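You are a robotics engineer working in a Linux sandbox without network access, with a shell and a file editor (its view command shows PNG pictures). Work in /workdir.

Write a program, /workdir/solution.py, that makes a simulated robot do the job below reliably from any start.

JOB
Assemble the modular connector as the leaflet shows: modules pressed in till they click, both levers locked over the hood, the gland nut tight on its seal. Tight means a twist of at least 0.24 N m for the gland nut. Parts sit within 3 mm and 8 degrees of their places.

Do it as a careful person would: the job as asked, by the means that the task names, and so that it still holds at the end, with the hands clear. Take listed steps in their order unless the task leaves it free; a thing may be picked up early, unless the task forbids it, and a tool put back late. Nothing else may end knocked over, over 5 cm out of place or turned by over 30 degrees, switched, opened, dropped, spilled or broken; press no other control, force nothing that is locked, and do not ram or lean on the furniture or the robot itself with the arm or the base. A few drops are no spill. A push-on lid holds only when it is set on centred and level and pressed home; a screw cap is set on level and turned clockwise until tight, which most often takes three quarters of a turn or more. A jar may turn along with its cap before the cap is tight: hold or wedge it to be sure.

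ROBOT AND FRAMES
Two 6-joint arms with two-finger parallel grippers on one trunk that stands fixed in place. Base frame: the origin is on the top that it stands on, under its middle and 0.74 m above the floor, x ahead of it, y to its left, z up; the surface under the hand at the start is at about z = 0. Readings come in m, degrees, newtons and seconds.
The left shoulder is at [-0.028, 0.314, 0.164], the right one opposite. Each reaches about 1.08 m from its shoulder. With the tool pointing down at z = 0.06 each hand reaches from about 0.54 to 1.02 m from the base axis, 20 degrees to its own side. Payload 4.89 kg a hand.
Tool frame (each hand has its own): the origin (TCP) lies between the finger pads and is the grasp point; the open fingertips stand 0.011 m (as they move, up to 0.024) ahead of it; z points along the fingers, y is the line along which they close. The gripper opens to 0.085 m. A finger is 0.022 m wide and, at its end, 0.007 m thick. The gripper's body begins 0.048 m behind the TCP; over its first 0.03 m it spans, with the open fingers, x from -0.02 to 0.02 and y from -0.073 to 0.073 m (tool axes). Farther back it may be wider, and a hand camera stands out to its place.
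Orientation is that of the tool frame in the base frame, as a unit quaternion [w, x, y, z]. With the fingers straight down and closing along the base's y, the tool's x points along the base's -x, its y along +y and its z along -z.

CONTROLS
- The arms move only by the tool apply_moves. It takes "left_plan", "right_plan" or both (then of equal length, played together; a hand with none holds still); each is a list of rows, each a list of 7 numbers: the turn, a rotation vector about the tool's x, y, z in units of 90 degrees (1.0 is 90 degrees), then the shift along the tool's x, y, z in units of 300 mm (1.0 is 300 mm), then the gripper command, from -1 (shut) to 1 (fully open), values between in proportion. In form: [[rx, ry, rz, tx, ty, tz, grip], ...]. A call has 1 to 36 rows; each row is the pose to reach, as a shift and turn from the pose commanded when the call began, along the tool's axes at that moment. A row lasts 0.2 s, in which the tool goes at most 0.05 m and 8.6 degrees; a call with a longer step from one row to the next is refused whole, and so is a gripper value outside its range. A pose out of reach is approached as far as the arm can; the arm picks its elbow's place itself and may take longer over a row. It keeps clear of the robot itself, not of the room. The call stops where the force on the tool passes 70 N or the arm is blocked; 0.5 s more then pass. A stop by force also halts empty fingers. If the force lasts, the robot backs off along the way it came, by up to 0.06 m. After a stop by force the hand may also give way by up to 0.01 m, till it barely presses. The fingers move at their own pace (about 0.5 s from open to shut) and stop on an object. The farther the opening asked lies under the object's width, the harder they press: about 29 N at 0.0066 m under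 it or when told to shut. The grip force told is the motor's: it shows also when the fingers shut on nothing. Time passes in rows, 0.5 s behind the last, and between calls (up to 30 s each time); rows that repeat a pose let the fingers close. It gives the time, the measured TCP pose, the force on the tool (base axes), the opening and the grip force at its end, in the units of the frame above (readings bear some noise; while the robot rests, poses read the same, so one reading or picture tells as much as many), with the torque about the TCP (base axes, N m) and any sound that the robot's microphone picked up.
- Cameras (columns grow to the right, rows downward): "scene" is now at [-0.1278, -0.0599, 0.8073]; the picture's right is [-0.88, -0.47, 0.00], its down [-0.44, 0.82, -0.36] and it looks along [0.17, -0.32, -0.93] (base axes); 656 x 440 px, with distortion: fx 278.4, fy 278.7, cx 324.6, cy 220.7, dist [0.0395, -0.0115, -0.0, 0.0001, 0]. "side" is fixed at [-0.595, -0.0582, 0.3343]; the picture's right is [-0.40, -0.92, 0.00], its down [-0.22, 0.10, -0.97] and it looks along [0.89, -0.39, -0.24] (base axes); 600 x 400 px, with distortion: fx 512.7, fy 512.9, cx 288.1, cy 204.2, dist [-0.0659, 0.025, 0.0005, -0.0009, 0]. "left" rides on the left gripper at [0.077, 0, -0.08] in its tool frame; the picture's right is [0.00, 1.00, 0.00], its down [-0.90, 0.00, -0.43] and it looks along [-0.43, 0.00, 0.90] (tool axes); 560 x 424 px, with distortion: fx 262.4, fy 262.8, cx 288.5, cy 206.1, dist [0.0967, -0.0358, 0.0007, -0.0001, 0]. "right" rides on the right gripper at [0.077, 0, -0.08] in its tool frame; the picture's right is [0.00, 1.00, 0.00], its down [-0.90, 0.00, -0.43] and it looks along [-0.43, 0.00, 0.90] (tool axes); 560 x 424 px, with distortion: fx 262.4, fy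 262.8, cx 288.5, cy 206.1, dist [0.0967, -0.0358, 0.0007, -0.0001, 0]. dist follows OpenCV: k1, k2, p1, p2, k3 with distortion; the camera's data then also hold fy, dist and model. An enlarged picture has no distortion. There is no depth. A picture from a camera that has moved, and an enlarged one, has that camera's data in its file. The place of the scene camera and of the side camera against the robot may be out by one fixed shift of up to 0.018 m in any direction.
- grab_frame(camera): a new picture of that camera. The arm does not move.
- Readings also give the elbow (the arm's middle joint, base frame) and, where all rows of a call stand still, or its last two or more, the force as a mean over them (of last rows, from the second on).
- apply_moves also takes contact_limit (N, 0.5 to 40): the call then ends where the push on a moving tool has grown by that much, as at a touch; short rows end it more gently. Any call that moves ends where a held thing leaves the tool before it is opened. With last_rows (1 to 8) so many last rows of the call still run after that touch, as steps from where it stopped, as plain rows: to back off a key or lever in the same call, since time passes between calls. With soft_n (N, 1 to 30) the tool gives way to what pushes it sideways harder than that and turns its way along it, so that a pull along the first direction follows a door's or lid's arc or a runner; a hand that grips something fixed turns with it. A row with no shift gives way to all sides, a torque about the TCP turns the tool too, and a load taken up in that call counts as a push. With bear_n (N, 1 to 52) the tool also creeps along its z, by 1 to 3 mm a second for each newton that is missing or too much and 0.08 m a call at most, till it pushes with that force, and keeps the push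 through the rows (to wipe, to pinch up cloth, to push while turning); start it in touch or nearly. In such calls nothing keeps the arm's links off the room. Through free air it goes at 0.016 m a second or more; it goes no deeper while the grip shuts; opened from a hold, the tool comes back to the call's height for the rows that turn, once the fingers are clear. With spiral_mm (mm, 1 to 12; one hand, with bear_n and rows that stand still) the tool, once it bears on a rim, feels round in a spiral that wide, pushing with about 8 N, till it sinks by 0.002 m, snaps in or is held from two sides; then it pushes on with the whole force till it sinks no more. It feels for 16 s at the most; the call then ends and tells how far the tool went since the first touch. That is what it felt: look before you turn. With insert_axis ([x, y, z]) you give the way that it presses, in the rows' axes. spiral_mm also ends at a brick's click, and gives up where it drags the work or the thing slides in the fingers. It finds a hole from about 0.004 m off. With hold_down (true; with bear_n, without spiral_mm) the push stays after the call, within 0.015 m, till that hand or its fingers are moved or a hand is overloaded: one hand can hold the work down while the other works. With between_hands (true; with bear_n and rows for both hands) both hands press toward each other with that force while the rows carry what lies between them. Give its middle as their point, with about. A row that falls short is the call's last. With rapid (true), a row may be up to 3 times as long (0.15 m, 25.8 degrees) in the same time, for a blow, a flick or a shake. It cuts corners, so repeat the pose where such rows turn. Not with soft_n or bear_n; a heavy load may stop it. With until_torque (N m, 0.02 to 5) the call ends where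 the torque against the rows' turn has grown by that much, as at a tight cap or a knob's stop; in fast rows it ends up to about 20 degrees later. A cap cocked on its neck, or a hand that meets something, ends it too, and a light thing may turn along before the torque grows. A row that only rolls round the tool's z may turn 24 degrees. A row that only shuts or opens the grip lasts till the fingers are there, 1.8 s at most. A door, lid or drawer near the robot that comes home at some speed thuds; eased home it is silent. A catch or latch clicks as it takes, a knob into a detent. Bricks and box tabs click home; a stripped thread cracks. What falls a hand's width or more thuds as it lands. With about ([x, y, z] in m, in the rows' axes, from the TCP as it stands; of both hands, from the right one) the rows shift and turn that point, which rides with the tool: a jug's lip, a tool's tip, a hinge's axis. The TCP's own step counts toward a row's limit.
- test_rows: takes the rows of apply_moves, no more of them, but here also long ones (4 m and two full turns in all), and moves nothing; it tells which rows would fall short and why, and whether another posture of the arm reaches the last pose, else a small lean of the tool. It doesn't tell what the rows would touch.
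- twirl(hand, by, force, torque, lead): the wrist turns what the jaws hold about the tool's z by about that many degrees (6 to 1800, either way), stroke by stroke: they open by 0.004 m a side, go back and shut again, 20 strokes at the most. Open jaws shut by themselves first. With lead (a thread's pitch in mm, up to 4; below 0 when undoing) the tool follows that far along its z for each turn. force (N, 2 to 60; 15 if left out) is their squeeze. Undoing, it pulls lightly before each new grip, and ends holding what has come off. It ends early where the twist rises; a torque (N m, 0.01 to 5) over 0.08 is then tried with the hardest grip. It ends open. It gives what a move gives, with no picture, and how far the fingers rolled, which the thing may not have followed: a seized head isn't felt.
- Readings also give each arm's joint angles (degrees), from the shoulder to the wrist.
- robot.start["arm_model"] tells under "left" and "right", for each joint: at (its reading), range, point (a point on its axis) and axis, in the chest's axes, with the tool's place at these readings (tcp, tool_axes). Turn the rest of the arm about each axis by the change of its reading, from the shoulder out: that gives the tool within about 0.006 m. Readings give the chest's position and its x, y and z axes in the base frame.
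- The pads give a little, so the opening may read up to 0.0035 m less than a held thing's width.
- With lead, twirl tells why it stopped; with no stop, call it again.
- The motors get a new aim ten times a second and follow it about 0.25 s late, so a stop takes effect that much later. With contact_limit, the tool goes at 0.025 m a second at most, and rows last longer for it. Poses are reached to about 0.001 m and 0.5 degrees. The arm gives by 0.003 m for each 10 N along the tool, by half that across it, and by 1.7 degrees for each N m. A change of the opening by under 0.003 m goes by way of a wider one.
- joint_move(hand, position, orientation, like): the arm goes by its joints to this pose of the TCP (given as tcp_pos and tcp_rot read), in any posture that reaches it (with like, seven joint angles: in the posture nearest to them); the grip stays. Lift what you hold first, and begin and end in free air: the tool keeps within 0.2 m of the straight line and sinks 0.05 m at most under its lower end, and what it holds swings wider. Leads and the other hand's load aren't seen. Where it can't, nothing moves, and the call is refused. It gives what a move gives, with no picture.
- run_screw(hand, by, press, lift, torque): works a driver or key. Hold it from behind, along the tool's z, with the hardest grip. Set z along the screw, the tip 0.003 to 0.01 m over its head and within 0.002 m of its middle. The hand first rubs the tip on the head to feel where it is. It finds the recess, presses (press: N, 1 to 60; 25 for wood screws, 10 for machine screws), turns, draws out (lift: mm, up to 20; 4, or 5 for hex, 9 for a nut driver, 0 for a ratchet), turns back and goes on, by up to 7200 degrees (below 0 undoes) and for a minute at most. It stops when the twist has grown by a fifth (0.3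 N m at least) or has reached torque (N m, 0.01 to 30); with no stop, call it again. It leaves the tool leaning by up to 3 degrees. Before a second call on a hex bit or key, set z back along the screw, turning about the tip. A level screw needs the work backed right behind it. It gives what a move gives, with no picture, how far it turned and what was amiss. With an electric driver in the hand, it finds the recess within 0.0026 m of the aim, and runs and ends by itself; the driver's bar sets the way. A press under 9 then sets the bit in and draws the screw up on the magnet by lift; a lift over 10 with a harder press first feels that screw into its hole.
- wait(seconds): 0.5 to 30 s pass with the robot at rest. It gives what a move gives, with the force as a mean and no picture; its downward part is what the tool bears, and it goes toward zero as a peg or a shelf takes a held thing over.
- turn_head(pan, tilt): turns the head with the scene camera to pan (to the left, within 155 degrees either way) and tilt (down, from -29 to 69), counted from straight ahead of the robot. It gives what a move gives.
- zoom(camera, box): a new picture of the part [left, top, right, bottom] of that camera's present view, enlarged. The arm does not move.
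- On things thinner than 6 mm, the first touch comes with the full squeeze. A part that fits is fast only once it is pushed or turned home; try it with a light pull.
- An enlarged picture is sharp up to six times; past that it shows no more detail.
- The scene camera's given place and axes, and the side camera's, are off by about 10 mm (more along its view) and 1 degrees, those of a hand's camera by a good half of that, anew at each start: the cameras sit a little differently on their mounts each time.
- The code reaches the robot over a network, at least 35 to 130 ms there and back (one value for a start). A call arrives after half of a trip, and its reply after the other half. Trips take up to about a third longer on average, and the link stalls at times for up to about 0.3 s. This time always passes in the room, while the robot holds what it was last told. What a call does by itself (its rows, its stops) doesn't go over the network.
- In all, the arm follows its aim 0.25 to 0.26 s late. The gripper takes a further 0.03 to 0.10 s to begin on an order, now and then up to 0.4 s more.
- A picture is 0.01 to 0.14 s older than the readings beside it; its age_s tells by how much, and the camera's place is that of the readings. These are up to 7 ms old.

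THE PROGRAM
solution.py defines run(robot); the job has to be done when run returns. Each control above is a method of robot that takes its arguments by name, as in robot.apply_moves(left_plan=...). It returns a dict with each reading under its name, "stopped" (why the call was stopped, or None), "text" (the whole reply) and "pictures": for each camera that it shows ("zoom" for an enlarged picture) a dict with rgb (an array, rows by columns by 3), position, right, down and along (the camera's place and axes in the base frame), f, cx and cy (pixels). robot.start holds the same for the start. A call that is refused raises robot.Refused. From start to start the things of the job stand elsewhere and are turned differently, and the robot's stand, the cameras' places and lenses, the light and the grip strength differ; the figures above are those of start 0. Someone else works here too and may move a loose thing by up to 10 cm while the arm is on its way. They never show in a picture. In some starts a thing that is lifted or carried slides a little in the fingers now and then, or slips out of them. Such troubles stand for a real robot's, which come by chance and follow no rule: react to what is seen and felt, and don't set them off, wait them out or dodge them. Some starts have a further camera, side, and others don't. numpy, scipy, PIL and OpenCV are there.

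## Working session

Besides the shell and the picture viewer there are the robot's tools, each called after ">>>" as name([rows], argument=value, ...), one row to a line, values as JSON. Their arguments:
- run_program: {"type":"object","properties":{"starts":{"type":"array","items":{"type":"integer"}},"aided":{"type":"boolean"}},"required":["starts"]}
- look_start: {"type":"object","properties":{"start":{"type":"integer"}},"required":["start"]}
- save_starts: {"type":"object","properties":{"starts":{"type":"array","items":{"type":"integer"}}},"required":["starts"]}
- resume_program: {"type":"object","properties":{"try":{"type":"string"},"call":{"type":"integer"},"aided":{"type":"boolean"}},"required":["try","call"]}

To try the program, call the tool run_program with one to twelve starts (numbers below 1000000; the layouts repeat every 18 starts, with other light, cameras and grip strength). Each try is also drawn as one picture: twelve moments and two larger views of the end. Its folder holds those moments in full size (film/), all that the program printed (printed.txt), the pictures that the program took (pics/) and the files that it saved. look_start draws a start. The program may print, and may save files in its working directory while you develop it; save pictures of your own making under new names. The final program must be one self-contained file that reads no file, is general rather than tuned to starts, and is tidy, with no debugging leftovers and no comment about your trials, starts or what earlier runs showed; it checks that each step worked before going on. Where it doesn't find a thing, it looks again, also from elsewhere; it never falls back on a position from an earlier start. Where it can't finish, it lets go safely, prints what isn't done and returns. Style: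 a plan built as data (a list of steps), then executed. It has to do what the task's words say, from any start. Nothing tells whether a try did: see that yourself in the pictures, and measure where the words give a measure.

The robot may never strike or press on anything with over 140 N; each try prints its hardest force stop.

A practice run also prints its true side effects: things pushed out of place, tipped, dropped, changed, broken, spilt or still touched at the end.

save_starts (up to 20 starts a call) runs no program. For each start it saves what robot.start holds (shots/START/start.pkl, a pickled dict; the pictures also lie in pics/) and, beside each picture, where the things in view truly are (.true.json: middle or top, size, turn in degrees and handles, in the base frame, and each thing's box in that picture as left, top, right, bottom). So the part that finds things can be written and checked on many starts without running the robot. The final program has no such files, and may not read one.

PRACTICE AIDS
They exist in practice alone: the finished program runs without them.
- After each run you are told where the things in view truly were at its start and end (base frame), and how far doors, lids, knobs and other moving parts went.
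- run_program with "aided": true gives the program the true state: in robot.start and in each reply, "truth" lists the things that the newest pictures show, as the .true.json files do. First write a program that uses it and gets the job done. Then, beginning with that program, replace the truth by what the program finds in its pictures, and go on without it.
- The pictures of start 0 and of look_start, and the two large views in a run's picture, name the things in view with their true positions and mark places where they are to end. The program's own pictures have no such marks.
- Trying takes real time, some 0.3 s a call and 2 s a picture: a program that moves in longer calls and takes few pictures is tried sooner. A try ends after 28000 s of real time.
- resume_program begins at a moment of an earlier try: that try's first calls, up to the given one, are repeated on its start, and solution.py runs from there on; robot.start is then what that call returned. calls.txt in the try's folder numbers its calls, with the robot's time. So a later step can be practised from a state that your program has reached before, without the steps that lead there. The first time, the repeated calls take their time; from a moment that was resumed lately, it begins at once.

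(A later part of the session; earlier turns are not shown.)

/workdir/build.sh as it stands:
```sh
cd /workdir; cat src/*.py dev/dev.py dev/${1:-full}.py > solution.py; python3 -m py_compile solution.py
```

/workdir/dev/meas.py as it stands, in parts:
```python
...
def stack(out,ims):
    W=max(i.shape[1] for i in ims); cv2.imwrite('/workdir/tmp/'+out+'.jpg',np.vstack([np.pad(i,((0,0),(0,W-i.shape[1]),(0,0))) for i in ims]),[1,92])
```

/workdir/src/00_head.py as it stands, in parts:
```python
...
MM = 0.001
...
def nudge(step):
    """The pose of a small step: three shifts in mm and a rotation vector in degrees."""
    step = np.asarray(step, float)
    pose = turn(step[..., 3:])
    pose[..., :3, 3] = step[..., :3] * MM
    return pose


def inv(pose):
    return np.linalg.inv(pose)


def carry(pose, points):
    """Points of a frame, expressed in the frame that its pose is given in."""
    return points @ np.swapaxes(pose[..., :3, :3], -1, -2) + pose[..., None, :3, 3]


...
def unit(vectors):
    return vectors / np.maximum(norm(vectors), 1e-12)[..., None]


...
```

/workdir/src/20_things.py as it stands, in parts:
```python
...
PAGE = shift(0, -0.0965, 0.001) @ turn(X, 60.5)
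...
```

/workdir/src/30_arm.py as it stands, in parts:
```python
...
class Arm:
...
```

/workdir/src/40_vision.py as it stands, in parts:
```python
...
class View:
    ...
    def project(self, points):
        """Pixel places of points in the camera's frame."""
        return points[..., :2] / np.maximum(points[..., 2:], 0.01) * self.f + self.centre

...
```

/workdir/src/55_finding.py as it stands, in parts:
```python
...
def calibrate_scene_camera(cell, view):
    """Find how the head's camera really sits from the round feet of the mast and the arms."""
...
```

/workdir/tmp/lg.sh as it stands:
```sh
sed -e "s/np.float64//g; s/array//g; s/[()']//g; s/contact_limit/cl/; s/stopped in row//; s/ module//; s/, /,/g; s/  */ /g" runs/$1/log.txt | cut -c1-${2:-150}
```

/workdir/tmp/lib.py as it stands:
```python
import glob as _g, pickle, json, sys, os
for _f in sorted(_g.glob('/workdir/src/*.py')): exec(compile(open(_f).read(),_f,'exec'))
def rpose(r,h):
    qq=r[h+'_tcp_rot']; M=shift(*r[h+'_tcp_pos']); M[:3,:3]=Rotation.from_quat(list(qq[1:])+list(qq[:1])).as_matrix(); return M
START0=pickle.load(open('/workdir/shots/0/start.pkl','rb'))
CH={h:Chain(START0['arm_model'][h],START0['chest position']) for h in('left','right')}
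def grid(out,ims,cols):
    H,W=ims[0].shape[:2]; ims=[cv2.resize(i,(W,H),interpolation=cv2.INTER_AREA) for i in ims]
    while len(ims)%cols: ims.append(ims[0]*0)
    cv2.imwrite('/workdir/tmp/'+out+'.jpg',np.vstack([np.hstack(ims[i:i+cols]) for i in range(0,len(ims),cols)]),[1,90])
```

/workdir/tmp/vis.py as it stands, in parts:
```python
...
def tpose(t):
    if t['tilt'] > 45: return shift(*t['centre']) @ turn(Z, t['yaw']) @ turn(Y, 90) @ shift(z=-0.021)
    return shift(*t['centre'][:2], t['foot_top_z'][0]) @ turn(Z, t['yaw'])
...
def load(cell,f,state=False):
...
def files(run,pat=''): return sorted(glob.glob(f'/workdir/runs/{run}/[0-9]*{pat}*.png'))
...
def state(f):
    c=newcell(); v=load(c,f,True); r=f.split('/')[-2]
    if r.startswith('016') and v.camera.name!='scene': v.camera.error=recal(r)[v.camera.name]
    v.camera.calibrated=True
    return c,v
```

>>> run_program(starts=[1,0,3,11,16,12,15,7], aided=true)

```text
start 1: the program ran to its end; ended at 1420 s after 543 calls; force stops 0; side effects: none; picture: runs/032_start1/film.png
truly, at the start (base frame, m): connector housing middle [0.205, 0.29, 0.024], turned -135.0 degrees; connector hood middle [0.161, 0.088, 0.037], turned -158.0 degrees; gland seal middle [0.087, 0.154, 0.011], turned -37.0 degrees; grey power module middle [0.335, 0.357, 0.007], turned -15.0 degrees; orange signal module middle [0.337, 0.285, 0.021], turned 68.0 degrees; green data module middle [0.29, 0.376, 0.021], turned -119.0 degrees; blue air module middle [0.341, 0.509, 0.007], turned -101.0 degrees; gland nut middle [0.273, 0.208, 0.011], turned 63.0 degrees; leaflet middle [0.419, 0.061, 0.133], turned -130.0 degrees; module board middle [0.382, 0.447, 0.009], turned -164.0 degrees
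truly, at the end (base frame, m): connector housing middle [0.184, 0.311, 0.024], turned -136.0 degrees; connector hood middle [0.184, 0.311, 0.077], turned -136.0 degrees; gland seal middle [0.184, 0.311, 0.111], turned -114.0 degrees; grey power module middle [0.203, 0.33, 0.045], turned 44.0 degrees; orange signal module middle [0.19, 0.317, 0.045], turned 44.0 degrees; green data module middle [0.177, 0.305, 0.045], turned 44.0 degrees; blue air module middle [0.164, 0.292, 0.045], turned -136.0 degrees; gland nut middle [0.184, 0.311, 0.114], turned 44.0 degrees
truly, parts that move: left locking lever turns from 0 (shut) to 50 (open) degrees: 50 at the start, -0 to 50 on the way, 0 at the end; right locking lever turns from 0 (shut) to 50 (open) degrees: 50 at the start, -0 to 50 on the way, 0 at the end
done: hands clear
grey slipped; grey slipped; blue slipped; seal slipped; seal slipped; seal slipped; real 1329 cpu 106 MB 287;

start 0: the program ran to its end; ended at 1316 s after 500 calls; force stops 0; side effects: none; picture: runs/032_start0/film.png
truly, at the start (base frame, m): connector housing middle [0.205, -0.29, 0.024], turned -45.0 degrees; connector hood middle [0.396, -0.389, 0.037], turned -142.0 degrees; gland seal middle [0.26, -0.583, 0.011], turned -137.0 degrees; grey power module middle [0.175, -0.149, 0.021], turned -45.0 degrees; orange signal module middle [0.159, -0.092, 0.021], turned 76.0 degrees; green data module middle [-0.02, -0.081, 0.021], turned -124.0 degrees; blue air module middle [0.028, -0.264, 0.024], turned -86.0 degrees; gland nut middle [0.301, -0.426, 0.011], turned -110.0 degrees; leaflet middle [0.426, -0.093, 0.133], turned -37.0 degrees; right locking lever middle [0.247, -0.332, 0.026], turned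 to 50.0 degrees (shut 0.0, open 50.0)
truly, at the end (base frame, m): connector housing middle [0.185, -0.307, 0.024], turned -44.0 degrees; connector hood middle [0.186, -0.307, 0.077], turned -44.0 degrees; gland seal middle [0.186, -0.307, 0.111], turned 155.0 degrees; grey power module middle [0.166, -0.289, 0.045], turned 137.0 degrees; orange signal module middle [0.179, -0.301, 0.045], turned 136.0 degrees; green data module middle [0.192, -0.314, 0.045], turned -43.0 degrees; blue air module middle [0.205, -0.326, 0.045], turned 137.0 degrees; gland nut middle [0.186, -0.307, 0.114], turned -161.0 degrees
truly, parts that move: right locking lever turns from 0 (shut) to 50 (open) degrees: 50 at the start, -0 to 50 on the way, 0 at the end; left locking lever turns from 0 (shut) to 50 (open) degrees: 50 at the start, -0 to 50 on the way, 0 at the end
done: hands clear
right arm was held up: the fingers did not close squarely on the seal; hood slipped; hood has swung round in the fingers; seal slipped; real 1244 cpu 102 MB 314;

start 3: the program ran to its end; ended at 1411 s after 535 calls; force stops 0; side effects: none; picture: runs/032_start3/film.png
truly, at the start (base frame, m): connector housing middle [0.204, 0.308, 0.024], turned -133.0 degrees; connector hood middle [0.059, 0.15, 0.037], turned -47.0 degrees; gland seal middle [0.018, 0.243, 0.011], turned -83.0 degrees; grey power module middle [0.541, 0.496, 0.021], turned 8.0 degrees; orange signal module middle [0.519, 0.371, 0.021], turned -78.0 degrees; green data module middle [0.246, 0.168, 0.021], turned 32.0 degrees; blue air module middle [0.345, 0.285, 0.021], turned -19.0 degrees; gland nut middle [0.188, 0.042, 0.011], turned -93.0 degrees; module board middle [0.346, 0.46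, 0.009], turned -135.0 degrees; leaflet middle [0.433, 0.062, 0.133], turned -134.0 degrees; left locking lever middle [0.245, 0.351, 0.026], turned to 50.0 degrees (shut 0.0, open 50.0); right locking lever middle [0.164, 0.264, 0.026], turned to 50.0 degrees (shut 0.0, open 50.0)
truly, at the end (base frame, m): connector housing middle [0.163, 0.29, 0.024], turned -131.0 degrees; connector hood middle [0.163, 0.29, 0.077], turned -132.0 degrees; gland seal middle [0.163, 0.29, 0.111], turned -24.0 degrees; grey power module middle [0.181, 0.31, 0.045], turned 49.0 degrees; orange signal module middle [0.169, 0.297, 0.045], turned 48.0 degrees; green data module middle [0.157, 0.283, 0.045], turned 49.0 degrees; blue air module middle [0.145, 0.27, 0.045], turned -132.0 degrees; gland nut middle [0.163, 0.29, 0.114], turned -129.0 degrees
truly, parts that move: left locking lever turns from 0 (shut) to 50 (open) degrees: 50 at the start, -0 to 50 on the way, 0 at the end; right locking lever turns from 0 (shut) to 50 (open) degrees: 50 at the start, -0 to 50 on the way, 0 at the end
done: hands clear
grey slipped; blue slipped; left arm was held up: the fingers did not close squarely on the blue; hood did not go into its place; hood slipped; seal slipped; real 1301 cpu 110 MB 320;

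start 11: the program ran to its end; ended at 1254 s after 460 calls; force stops 0; side effects: none; picture: runs/032_start11/film.png
truly, at the start (base frame, m): connector housing middle [0.205, 0.29, 0.024], turned -135.0 degrees; connector hood middle [0.123, 0.089, 0.037], turned -134.0 degrees; gland seal middle [0.354, 0.309, 0.011], turned 5.0 degrees; grey power module middle [0.345, 0.61, 0.021], turned -92.0 degrees; orange signal module middle [0.437, 0.421, 0.007], turned -47.0 degrees; green data module middle [0.069, 0.297, 0.007], turned -115.0 degrees; blue air module middle [0.231, 0.446, 0.021], turned 3.0 degrees; gland nut middle [0.247, 0.196, 0.011], turned 136.0 degrees; leaflet middle [0.42, 0.038, 0.133], turned -144.0 degrees; module board middle [0.361, 0.445, 0.009], turned -142.0 degrees
truly, at the end (base frame, m): connector housing middle [0.205, 0.29, 0.024], turned -135.0 degrees; connector hood middle [0.205, 0.29, 0.077], turned -136.0 degrees; gland seal middle [0.205, 0.29, 0.111], turned 47.0 degrees; grey power module middle [0.224, 0.309, 0.045], turned 45.0 degrees; orange signal module middle [0.211, 0.296, 0.045], turned -135.0 degrees; green data module middle [0.199, 0.284, 0.045], turned 45.0 degrees; blue air module middle [0.186, 0.271, 0.045], turned 45.0 degrees; gland nut middle [0.205, 0.29, 0.114], turned -44.0 degrees
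truly, parts that move: left locking lever turns from 0 (shut) to 50 (open) degrees: 50 at the start, -0 to 50 on the way, 0 at the end; right locking lever turns from 0 (shut) to 50 (open) degrees: 50 at the start, -0 to 50 on the way, 0 at the end
done: hands clear
orange slipped; orange slipped; blue slipped; real 1198 cpu 77 MB 352;

start 16: the program ran to its end; ended at 1342 s after 457 calls; force stops 0; side effects: none; picture: runs/032_start16/film.png
truly, at the start (base frame, m): connector housing middle [0.101, 0.204, 0.024], turned -133.0 degrees; connector hood middle [0.268, 0.195, 0.037], turned -125.0 degrees; grey power module middle [0.161, 0.534, 0.021], turned -68.0 degrees; orange signal module middle [0.334, 0.325, 0.021], turned 43.0 degrees; green data module middle [0.195, 0.296, 0.021], turned -144.0 degrees; blue air module middle [0.373, 0.38, 0.021], turned -125.0 degrees; gland nut middle [-0.024, 0.286, 0.011], turned 9.0 degrees; leaflet middle [0.364, 0.034, 0.133], turned -128.0 degrees
truly, at the end (base frame, m): connector housing middle [0.111, 0.214, 0.024], turned -132.0 degrees; connector hood middle [0.111, 0.214, 0.077], turned 47.0 degrees; gland seal middle [0.111, 0.214, 0.111], turned -103.0 degrees; grey power module middle [0.129, 0.234, 0.045], turned -133.0 degrees; orange signal module middle [0.117, 0.22, 0.045], turned -132.0 degrees; green data module middle [0.105, 0.207, 0.045], turned 48.0 degrees; blue air module middle [0.093, 0.194, 0.045], turned 48.0 degrees; gland nut middle [0.111, 0.214, 0.114], turned -160.0 degrees
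truly, parts that move: left locking lever turns from 0 (shut) to 50 (open) degrees: 50 at the start, -0 to 50 on the way, 0 at the end; right locking lever turns from 0 (shut) to 50 (open) degrees: 50 at the start, -0 to 50 on the way, 0 at the end
done: hands clear
left arm was held up: the fingers did not close squarely on the seal; seal slipped; nut slipped; real 1202 cpu 116 MB 330;

start 12: the program ran to its end; ended at 994 s after 400 calls; force stops 0; side effects: none; picture: runs/032_start12/film.png
truly, at the start (base frame, m): connector housing middle [0.159, 0.055, 0.024], turned 93.0 degrees; connector hood middle [0.024, 0.23, 0.037], turned -82.0 degrees; gland seal middle [0.283, 0.169, 0.011], turned -109.0 degrees; grey power module middle [0.07, -0.092, 0.021], turned 45.0 degrees; orange signal module middle [0.267, -0.165, 0.007], turned -166.0 degrees; green data module middle [0.366, -0.025, 0.021], turned -33.0 degrees; blue air module middle [0.179, -0.131, 0.029], turned 116.0 degrees; gland nut middle [0.27, -0.009, 0.011], turned 17.0 degrees
truly, at the end (base frame, m): connector housing middle [0.151, 0.085, 0.024], turned 93.0 degrees; connector hood middle [0.151, 0.085, 0.077], turned -87.0 degrees; gland seal middle [0.15, 0.084, 0.111], turned -116.0 degrees; grey power module middle [0.152, 0.058, 0.045], turned -86.0 degrees; orange signal module middle [0.151, 0.076, 0.045], turned -86.0 degrees; green data module middle [0.15, 0.094, 0.045], turned 93.0 degrees; blue air module middle [0.149, 0.112, 0.045], turned -87.0 degrees; gland nut middle [0.151, 0.085, 0.114], turned 6.0 degrees
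truly, parts that move: right locking lever turns from 0 (shut) to 50 (open) degrees: 50 at the start, -0 to 50 on the way, 0 at the end; left locking lever turns from 0 (shut) to 50 (open) degrees: 50 at the start, -0 to 50 on the way, 0 at the end
done: hands clear
right arm was held up: the fingers did not go into the housing's slots; orange slipped; green slipped; blue is not where it should be; blue slipped; real 1032 cpu 75 MB 371;

start 15: the program ran to its end; ended at 971 s after 394 calls; force stops 0; side effects: none; picture: runs/032_start15/film.png
truly, at the start (base frame, m): connector housing middle [0.114, 0.188, 0.024], turned 94.0 degrees; connector hood middle [0.249, 0.31, 0.037], turned -7.0 degrees; gland seal middle [0.237, 0.219, 0.011], turned 78.0 degrees; grey power module middle [0.253, 0.145, 0.021], turned -83.0 degrees; orange signal module middle [0.19, -0.154, 0.021], turned -179.0 degrees; green data module middle [-0.014, 0.117, 0.021], turned 122.0 degrees; blue air module middle [0.283, 0.086, 0.007], turned -11.0 degrees; gland nut middle [-0.057, 0.214, 0.011], turned 55.0 degrees; module board middle [0.258, -0.025, 0.009], turned 85.0 degrees; left locking lever middle [0.119, 0.129, 0.026], turned to 50.0 degrees (shut 0.0, open 50.0); right locking lever middle [0.11, 0.248, 0.026], turned to 50.0 degrees (shut 0.0, open 50.0)
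truly, at the end (base frame, m): connector housing middle [0.107, 0.179, 0.024], turned 94.0 degrees; connector hood middle [0.107, 0.179, 0.077], turned 94.0 degrees; gland seal middle [0.107, 0.179, 0.111], turned -70.0 degrees; grey power module middle [0.109, 0.152, 0.045], turned 94.0 degrees; orange signal module middle [0.107, 0.17, 0.045], turned 94.0 degrees; green data module middle [0.106, 0.188, 0.045], turned 94.0 degrees; blue air module middle [0.105, 0.206, 0.045], turned -86.0 degrees; gland nut middle [0.107, 0.179, 0.114], turned 66.0 degrees
truly, parts that move: left locking lever turns from 0 (shut) to 50 (open) degrees: 50 at the start, -0 to 50 on the way, 0 at the end; right locking lever turns from 0 (shut) to 50 (open) degrees: 50 at the start, -0 to 50 on the way, 0 at the end
done: hands clear
hood slipped; seal slipped; real 982 cpu 57 MB 356;

start 7: the program ran to its end; ended at 1187 s after 458 calls; force stops 0; side effects: none; picture: runs/032_start7/film.png
truly, at the start (base frame, m): connector housing middle [0.2, -0.313, 0.024], turned -34.0 degrees; connector hood middle [0.22, -0.542, 0.037], turned 132.0 degrees; gland seal middle [0.214, -0.147, 0.011], turned -131.0 degrees; grey power module middle [-0.155, -0.239, 0.021], turned 106.0 degrees; orange signal module middle [0.231, -0.188, 0.021], turned 93.0 degrees; green data module middle [0.15, -0.111, 0.021], turned -35.0 degrees; blue air module middle [0.045, -0.263, 0.021], turned 17.0 degrees; gland nut middle [0.357, -0.357, 0.011], turned 33.0 degrees; leaflet middle [0.428, -0.17, 0.133], turned -42.0 degrees
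truly, at the end (base frame, m): connector housing middle [0.188, -0.306, 0.024], turned -33.0 degrees; connector hood middle [0.188, -0.306, 0.077], turned -34.0 degrees; gland seal middle [0.188, -0.306, 0.111], turned 115.0 degrees; grey power module middle [0.166, -0.291, 0.045], turned 147.0 degrees; orange signal module middle [0.181, -0.301, 0.045], turned 147.0 degrees; green data module middle [0.196, -0.311, 0.045], turned 147.0 degrees; blue air module middle [0.211, -0.32, 0.045], turned -33.0 degrees; gland nut middle [0.188, -0.306, 0.114], turned 0.0 degrees
truly, parts that move: right locking lever turns from 0 (shut) to 50 (open) degrees: 50 at the start, 0 to 50 on the way, 0 at the end; left locking lever turns from 0 (shut) to 50 (open) degrees: 50 at the start, -0 to 50 on the way, 0 at the end
done: hands clear
hood is no longer in its place; hood slipped; seal slipped; orange slipped; orange slipped; blue slipped; real 1161 cpu 92 MB 328;
```

```bash
cd /workdir; for s in 1 0 3 16 12 15 7; do echo "== $s"; bash tmp/lg.sh 032_start$s 130 | sed -n '1,/done: room/p' | grep "cl: 40\|TOOL\|cramped" | cut -c1-110; done; bash tmp/lg.sh 032_start12 150 | grep -B4 "go into the housing"; bash tmp/lg.sh 032_start3 150 | grep -B7 -A3 "did not go into\|squarely"
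```

```text
== 1
 # 43 r {cl: 40} [0.1729,0.2962,0.0633] F [-2.0,2.7,0.9] M [-0.09,0.06,-0.29] w 0.0028 17.1 23 right hand: the
done: cramped
== 0
 # 47 l {cl: 40} [0.1861,-0.3329,0.0631] F [4.9,9.9,0.5] M [0.1,-0.1,-0.24] w 0.0027 24.7 
done: cramped
 # 69 r {cl: 40} [0.2062,-0.3117,0.0644] F [-8.3,-9.6,0.4] M [-0.21,0.26,0.32] w 0.003 24.6 
== 3
 # 42 r {cl: 40} [0.1413,0.2887,0.064] F [9.6,0.3,-0.5] M [-0.05,-0.19,-0.14] w 0.0029 20.6 
done: cramped
 # 61 r {cl: 40} [0.1595,0.2689,0.065] F [-11.2,10.2,-0.6] M [0.12,0.06,0.34] w 0.0029 20.1 
== 16
 # 82 r {cl: 40} [0.0952,0.1684,0.0656] F [1.5,11.2,0.6] M [0.3,0.06,0.12] w 0.0026 28.0 
done: cramped
 # 105 r {cl: 40} [0.1031,0.1965,0.0624] F [-3.4,-9.3,-0.2] M [-0.22,-0.06,0.07] w 0.0026 28.2 
== 12
 TOOL in housing [18.3 -0.0 50.8] [-0.3 33.7 -94.1]
 # 56 l {cl: 40} [0.1392,0.0864,0.0636] F [6.9,9.2,-0.2] M [0.26,-0.14,0.14] w 0.0028 19.5 
 # 57 l {cl: 40} [0.1392,0.0864,0.0636] F [6.5,9.3,-0.1] M [0.21,-0.11,0.12] w 0.0028 19.2 
done: cramped
 # 74 l {cl: 40} [0.1605,0.1037,0.0653] F [-9.1,-9.8,0.4] M [-0.21,0.28,-0.09] w 0.0023 19.5 
== 15
 # 44 r {cl: 40} [0.0871,0.2137,0.0662] F [13.7,-6.6,1.3] M [-0.14,-0.4,0.28] w 0.0025 32.3 
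done: cramped
 # 61 r {cl: 40} [0.1142,0.1975,0.0652] F [-8.3,9.6,1.9] M [0.16,0.08,-0.28] w 0.0028 32.1 
== 7
 # 42 r {cl: 40} [0.1825,-0.3251,0.0656] F [11.9,3.2,0.4] M [-0.04,-0.16,-0.01] w 0.0024 30.4 
done: cramped
 # 57 r {cl: 40} [0.2096,-0.3076,0.0641] F [-11.0,-5.2,0.3] M [-0.24,0.38,0.2] w 0.003 30.2 
 confirm 37 housing [-0.2 0.3] 0.92 err [-0.2 0.1 3.0] z 27 tilt 0.0/0 yaw 93.0/93
 # 39 r {cl: 6} [0.1659,0.0738,0.0734] F [0.5,0.6,1.3] M [-0.03,-0.03,0.02] w 0.0105 0.1 7 right hand: the force on t 
 HELD 39 the fingers did not w 0.0105 stance [54.8 51.5 13.7 12.6 15.3 50.2] [54.8,15.8,0.0,113.7,116.9,74.7,50.2]
 TOOL in housing [18.3 -0.0 50.8] [-0.3 33.7 -94.1]
setback: the right arm was held up: the fingers did not go into the housings slots
setback: the blue slipped out of the fingers
 LOST blue in housing frame [-18.6 95.9 7.0] tilt 90
 inspect 224 blue [0.99,0.97] err [0.3 0.4 0.3] z 7 tilt 90.0/90 yaw -45.4/-36
 pick 224 blue left tilt 40 room 0.031 w 0.03 open 0.054
 confirm 226 blue [0.0 0.0] 0.91 err [0.3 0.4 0.3] z 7 tilt 90.0/90 yaw -45.4/-36
 # 228 l {cl: 6} [0.2625,0.2242,0.0271] F [-0.4,-0.4,-0.2] M [-0.03,-0.02,-0.04] w 0.0543 0.1 
 HELD 230 the fingers did not w 0.0538 stance [26.7 41.7 4.8 38.7 -11.9 -14.5] [26.7,12.5,0.0,128.5,102.3,101.9,-14.5]
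setback: the left arm was held up: the fingers did not close squarely on the blue
 inspect 244 blue [0.98,0.95] err [0.7 -0.1 0.3] z 7 tilt 90.0/90 yaw -40.9/148
 pick 244 blue left tilt 40 room 0.019 w 0.03 open 0.054
 confirm 246 blue [-0.5 0.3] 0.96 err [0.3 0.3 0.3] z 7 tilt 90.0/90 yaw -40.6/148
--
 # 288 r {cl: 6} [0.1947,-0.149,0.0436] F [0.7,0.2,-0.5] M [0.0,0.0,0.01] w 0.0667 0.0 
 load 292 hood True [-0.6 0.2 5.5] lean -0.0 err [0.1 -0.4 -0.6] z 123 tilt 0.1/0 yaw -131.6/48
 confirm 293 housing [0.1 0.1] 1.00 err [0.2 -0.5 3.0] z 27 tilt 0.0/0 yaw -131.4/-131
 DROP hood [0.1634,0.2899,0.1294] 0.0231
 # 297 r {cl: 5} [0.1635,0.2903,0.1294] F [0.5,0.3,-0.2] M [0.07,-0.02,-0.01] w 0.0231 24.8 1 right hand: the force on t 
 # 298 r {bear_n: 5} [0.1635,0.2903,0.1294] F [-0.6,-1.6,5.1] M [-0.06,0.04,-0.01] w 0.0231 25.0 
 # 299 r {bear_n: 8,spiral_mm: 3} [0.1659,0.2885,0.1287] F [-0.6,0.1,0.4] M [-0.07,-0.01,0.05] w 0.0231 24.7 3 right hand: it sank and be 
setback: the hood did not go into its place
 load 303 hood True [-0.8 -0.5 39.6] lean 0.0 err [0.1 -0.8 -1.4] z 83 tilt 0.2/1 yaw -149.9/30
 # 305 r {cl: 3} [0.2408,0.1508,0.0883] F [0.4,0.6,-2.3] M [0.01,0.01,-0.03] w 0.0231 24.2 9 right hand: the force on t 
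 inspect 318 hood [0.89] err [-0.3 0.3 0.1] z 37 tilt 0.0/0 yaw 30.5/30
```

```bash
cd /workdir/tmp; export OMP_NUM_THREADS=1; cat > lf.py <<'E'
from vis import *
IMS=[]
for d in sorted(glob.glob('/workdir/runs/02[56]_*')):
    r=d.split('/')[-1]; F=files(r,'scene')
    if not F: continue
    c,v=state(F[0]); calibrate_scene_camera(c,v); P=pickle.load(open(files(r,'calibra')[0][:-4]+'.pkl','rb'))['things']['leaflet'][0]
    if P[0,3]<0: continue
    x,y=np.meshgrid(np.linspace(-70,210,420),np.linspace(262,172,135)); pts=carry(inv(v.pose)@P@PAGE,np.stack([x,y,0*x],-1).reshape(-1,3)*MM)
    im=cv2.remap(np.ascontiguousarray(v.rgb[:,:,::-1]),v.project(pts).reshape(135,420,2).astype(np.float32),None,cv2.INTER_CUBIC); cv2.putText(im,r[9:],(2,130),0,0.4,(0,0,255)); IMS.append(im)
grid('a',IMS,3)
E
python3 lf.py
```

```text
(no output)
```

View /workdir/tmp/a.jpg

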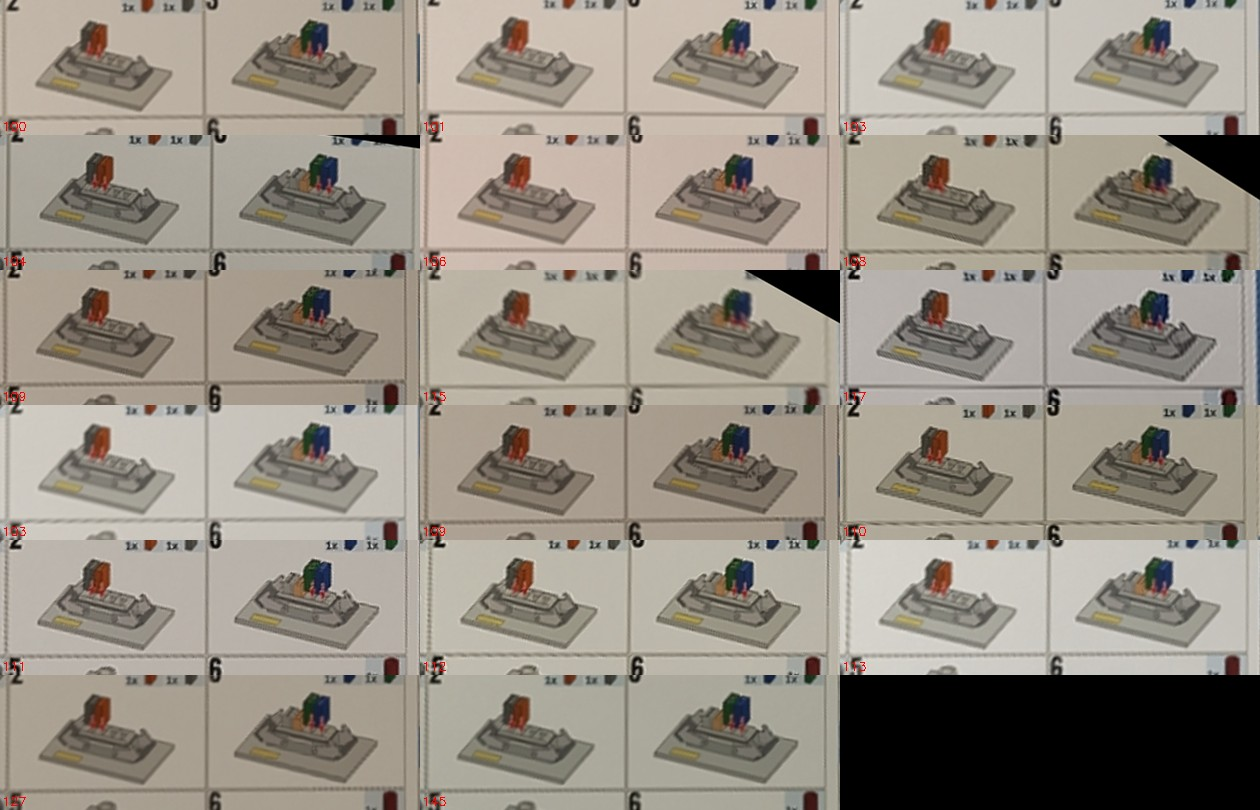

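```bash
cd /workdir/tmp; export OMP_NUM_THREADS=1; cat > sy.py <<'E'
from vis import *
IMS=[]
for name,tag in (('hood','hood'),('orange module','orange'),('green module','green')):
    best={}
    for f in sorted(glob.glob('/workdir/runs/0[123]*/[0-9]*_%s.pkl'%tag)):
        if 'inspect' not in f and 'pick' not in f: continue
        d=pickle.load(open(f,'rb')); t=d['truth'].get(name)
        if not t or t['tilt']>3 or 'things' not in d: continue
        P=tpose(t); e=unit((inv(P)@d['nominal'])[:3,3]-[0,0,0.03])
        for k,ax in enumerate((Y,-Y,X,-X)):
            if e@ax>best.get(k,(0,))[0]: best[k]=(e@ax,f,t)
    for k in range(4):
        _,f,t=best[k]; d=pickle.load(open(f,'rb')); im=cv2.imread(f[:-4]+'.png'); p=carry(inv(d['nominal']@nudge(d['error'])),np.array([t['centre']]))[0]; u=p[:2]/p[2]*d['f']+[d['cx'],d['cy']]; r=int(d['f']/p[2]*(0.07 if tag=='hood' else 0.03))
        IMS.append(cv2.resize(cv2.getRectSubPix(im,(2*r,2*r),tuple(u)),(260,260)))
grid('a',IMS,4)
E
python3 sy.py
```

```text
(no output)
```

View /workdir/tmp/a.jpg

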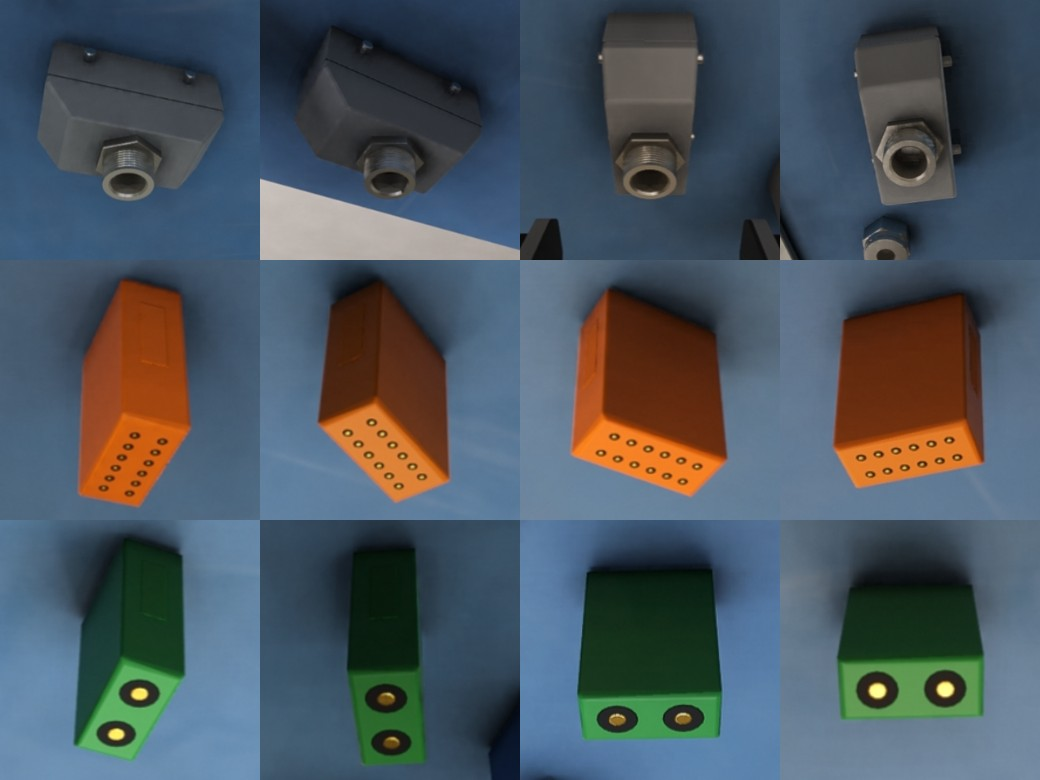

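```bash
cd /workdir; cat >> dev/full.py <<'E'
_so = Arm.set_opening
def set_opening(s, opening):
    _so(s, opening)
    if opening == 0 and sys._getframe(1).f_code.co_name == 'pick': print('   shut', s.cell.robot.n, s.width, s.force)
Arm.set_opening = set_opening
E
bash build.sh; cat tmp/fz.py
```

```text
from mock import *
import collections
def one(seed):
    d=np.random.default_rng(seed); i=int(d.integers(18)); T=layout(i); name=['green module','hood','seal','nut'][seed%4]
    m=Mock(i,T); c=Cell(m); survey(c); p=c.things[name]; sh=p.shape
    order=MODULES+['hood','seal','nut']
    for n in order: prepare(c,n)
    tk=[t for t in direct_takes(c,p,p.pose)][0]; tk.arm.other.park(); tk.arm.park(); m.picks.clear(); p.pose=T[name]
    for n in order[:order.index(name)]:
        t=c.things[n]; t.fitted=t.seats[0]; T[n]=t.pose=c.housing.pose@t.fitted
    for t in c.things.values(): t.doubt=0.001 if t in c.assembly else 0.004
    rests=list(sh.rests)+([END_FOR_END] if sh is MODULE else []); k=int(d.integers(1,len(rests)))
    while True:
        xy=c.housing.centre[:2]+(p.centre[:2]-c.housing.centre[:2])*d.random()+d.normal(0,0.07,2)
        P=shift(*xy)@turn(Z,d.uniform(0,360))@sh.laid(rests[k]@shift(*-sh.centre))
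        pts=carry(P,np.vstack([sh.corners,sh.edges.points,sh.centre])); cl=clearance(c.solids([p])+c.feet,pts)
        if cl>0 and c.table.distance(pts).max()<0: break
    T[name]=p.pose=P; t=time.time()
    try: bring_in_reach(c,p); r='ok'
    except Setback as e: r=str(e)
    near=min([(clearance(o.solids(),pts),o.name) for o in c.things.values() if o is not p]+[(clearance(c.feet,pts),'feet')])
    print(seed,i,name[:5],k,'%s %.0f'%(near[1][:5],near[0]*1e3),r,' '.join(m.picks),'%.0fs'%(time.time()-t),flush=True)
    return c,p
if __name__=='__main__':
    for s in map(int,sys.argv[1:]): one(s)
```

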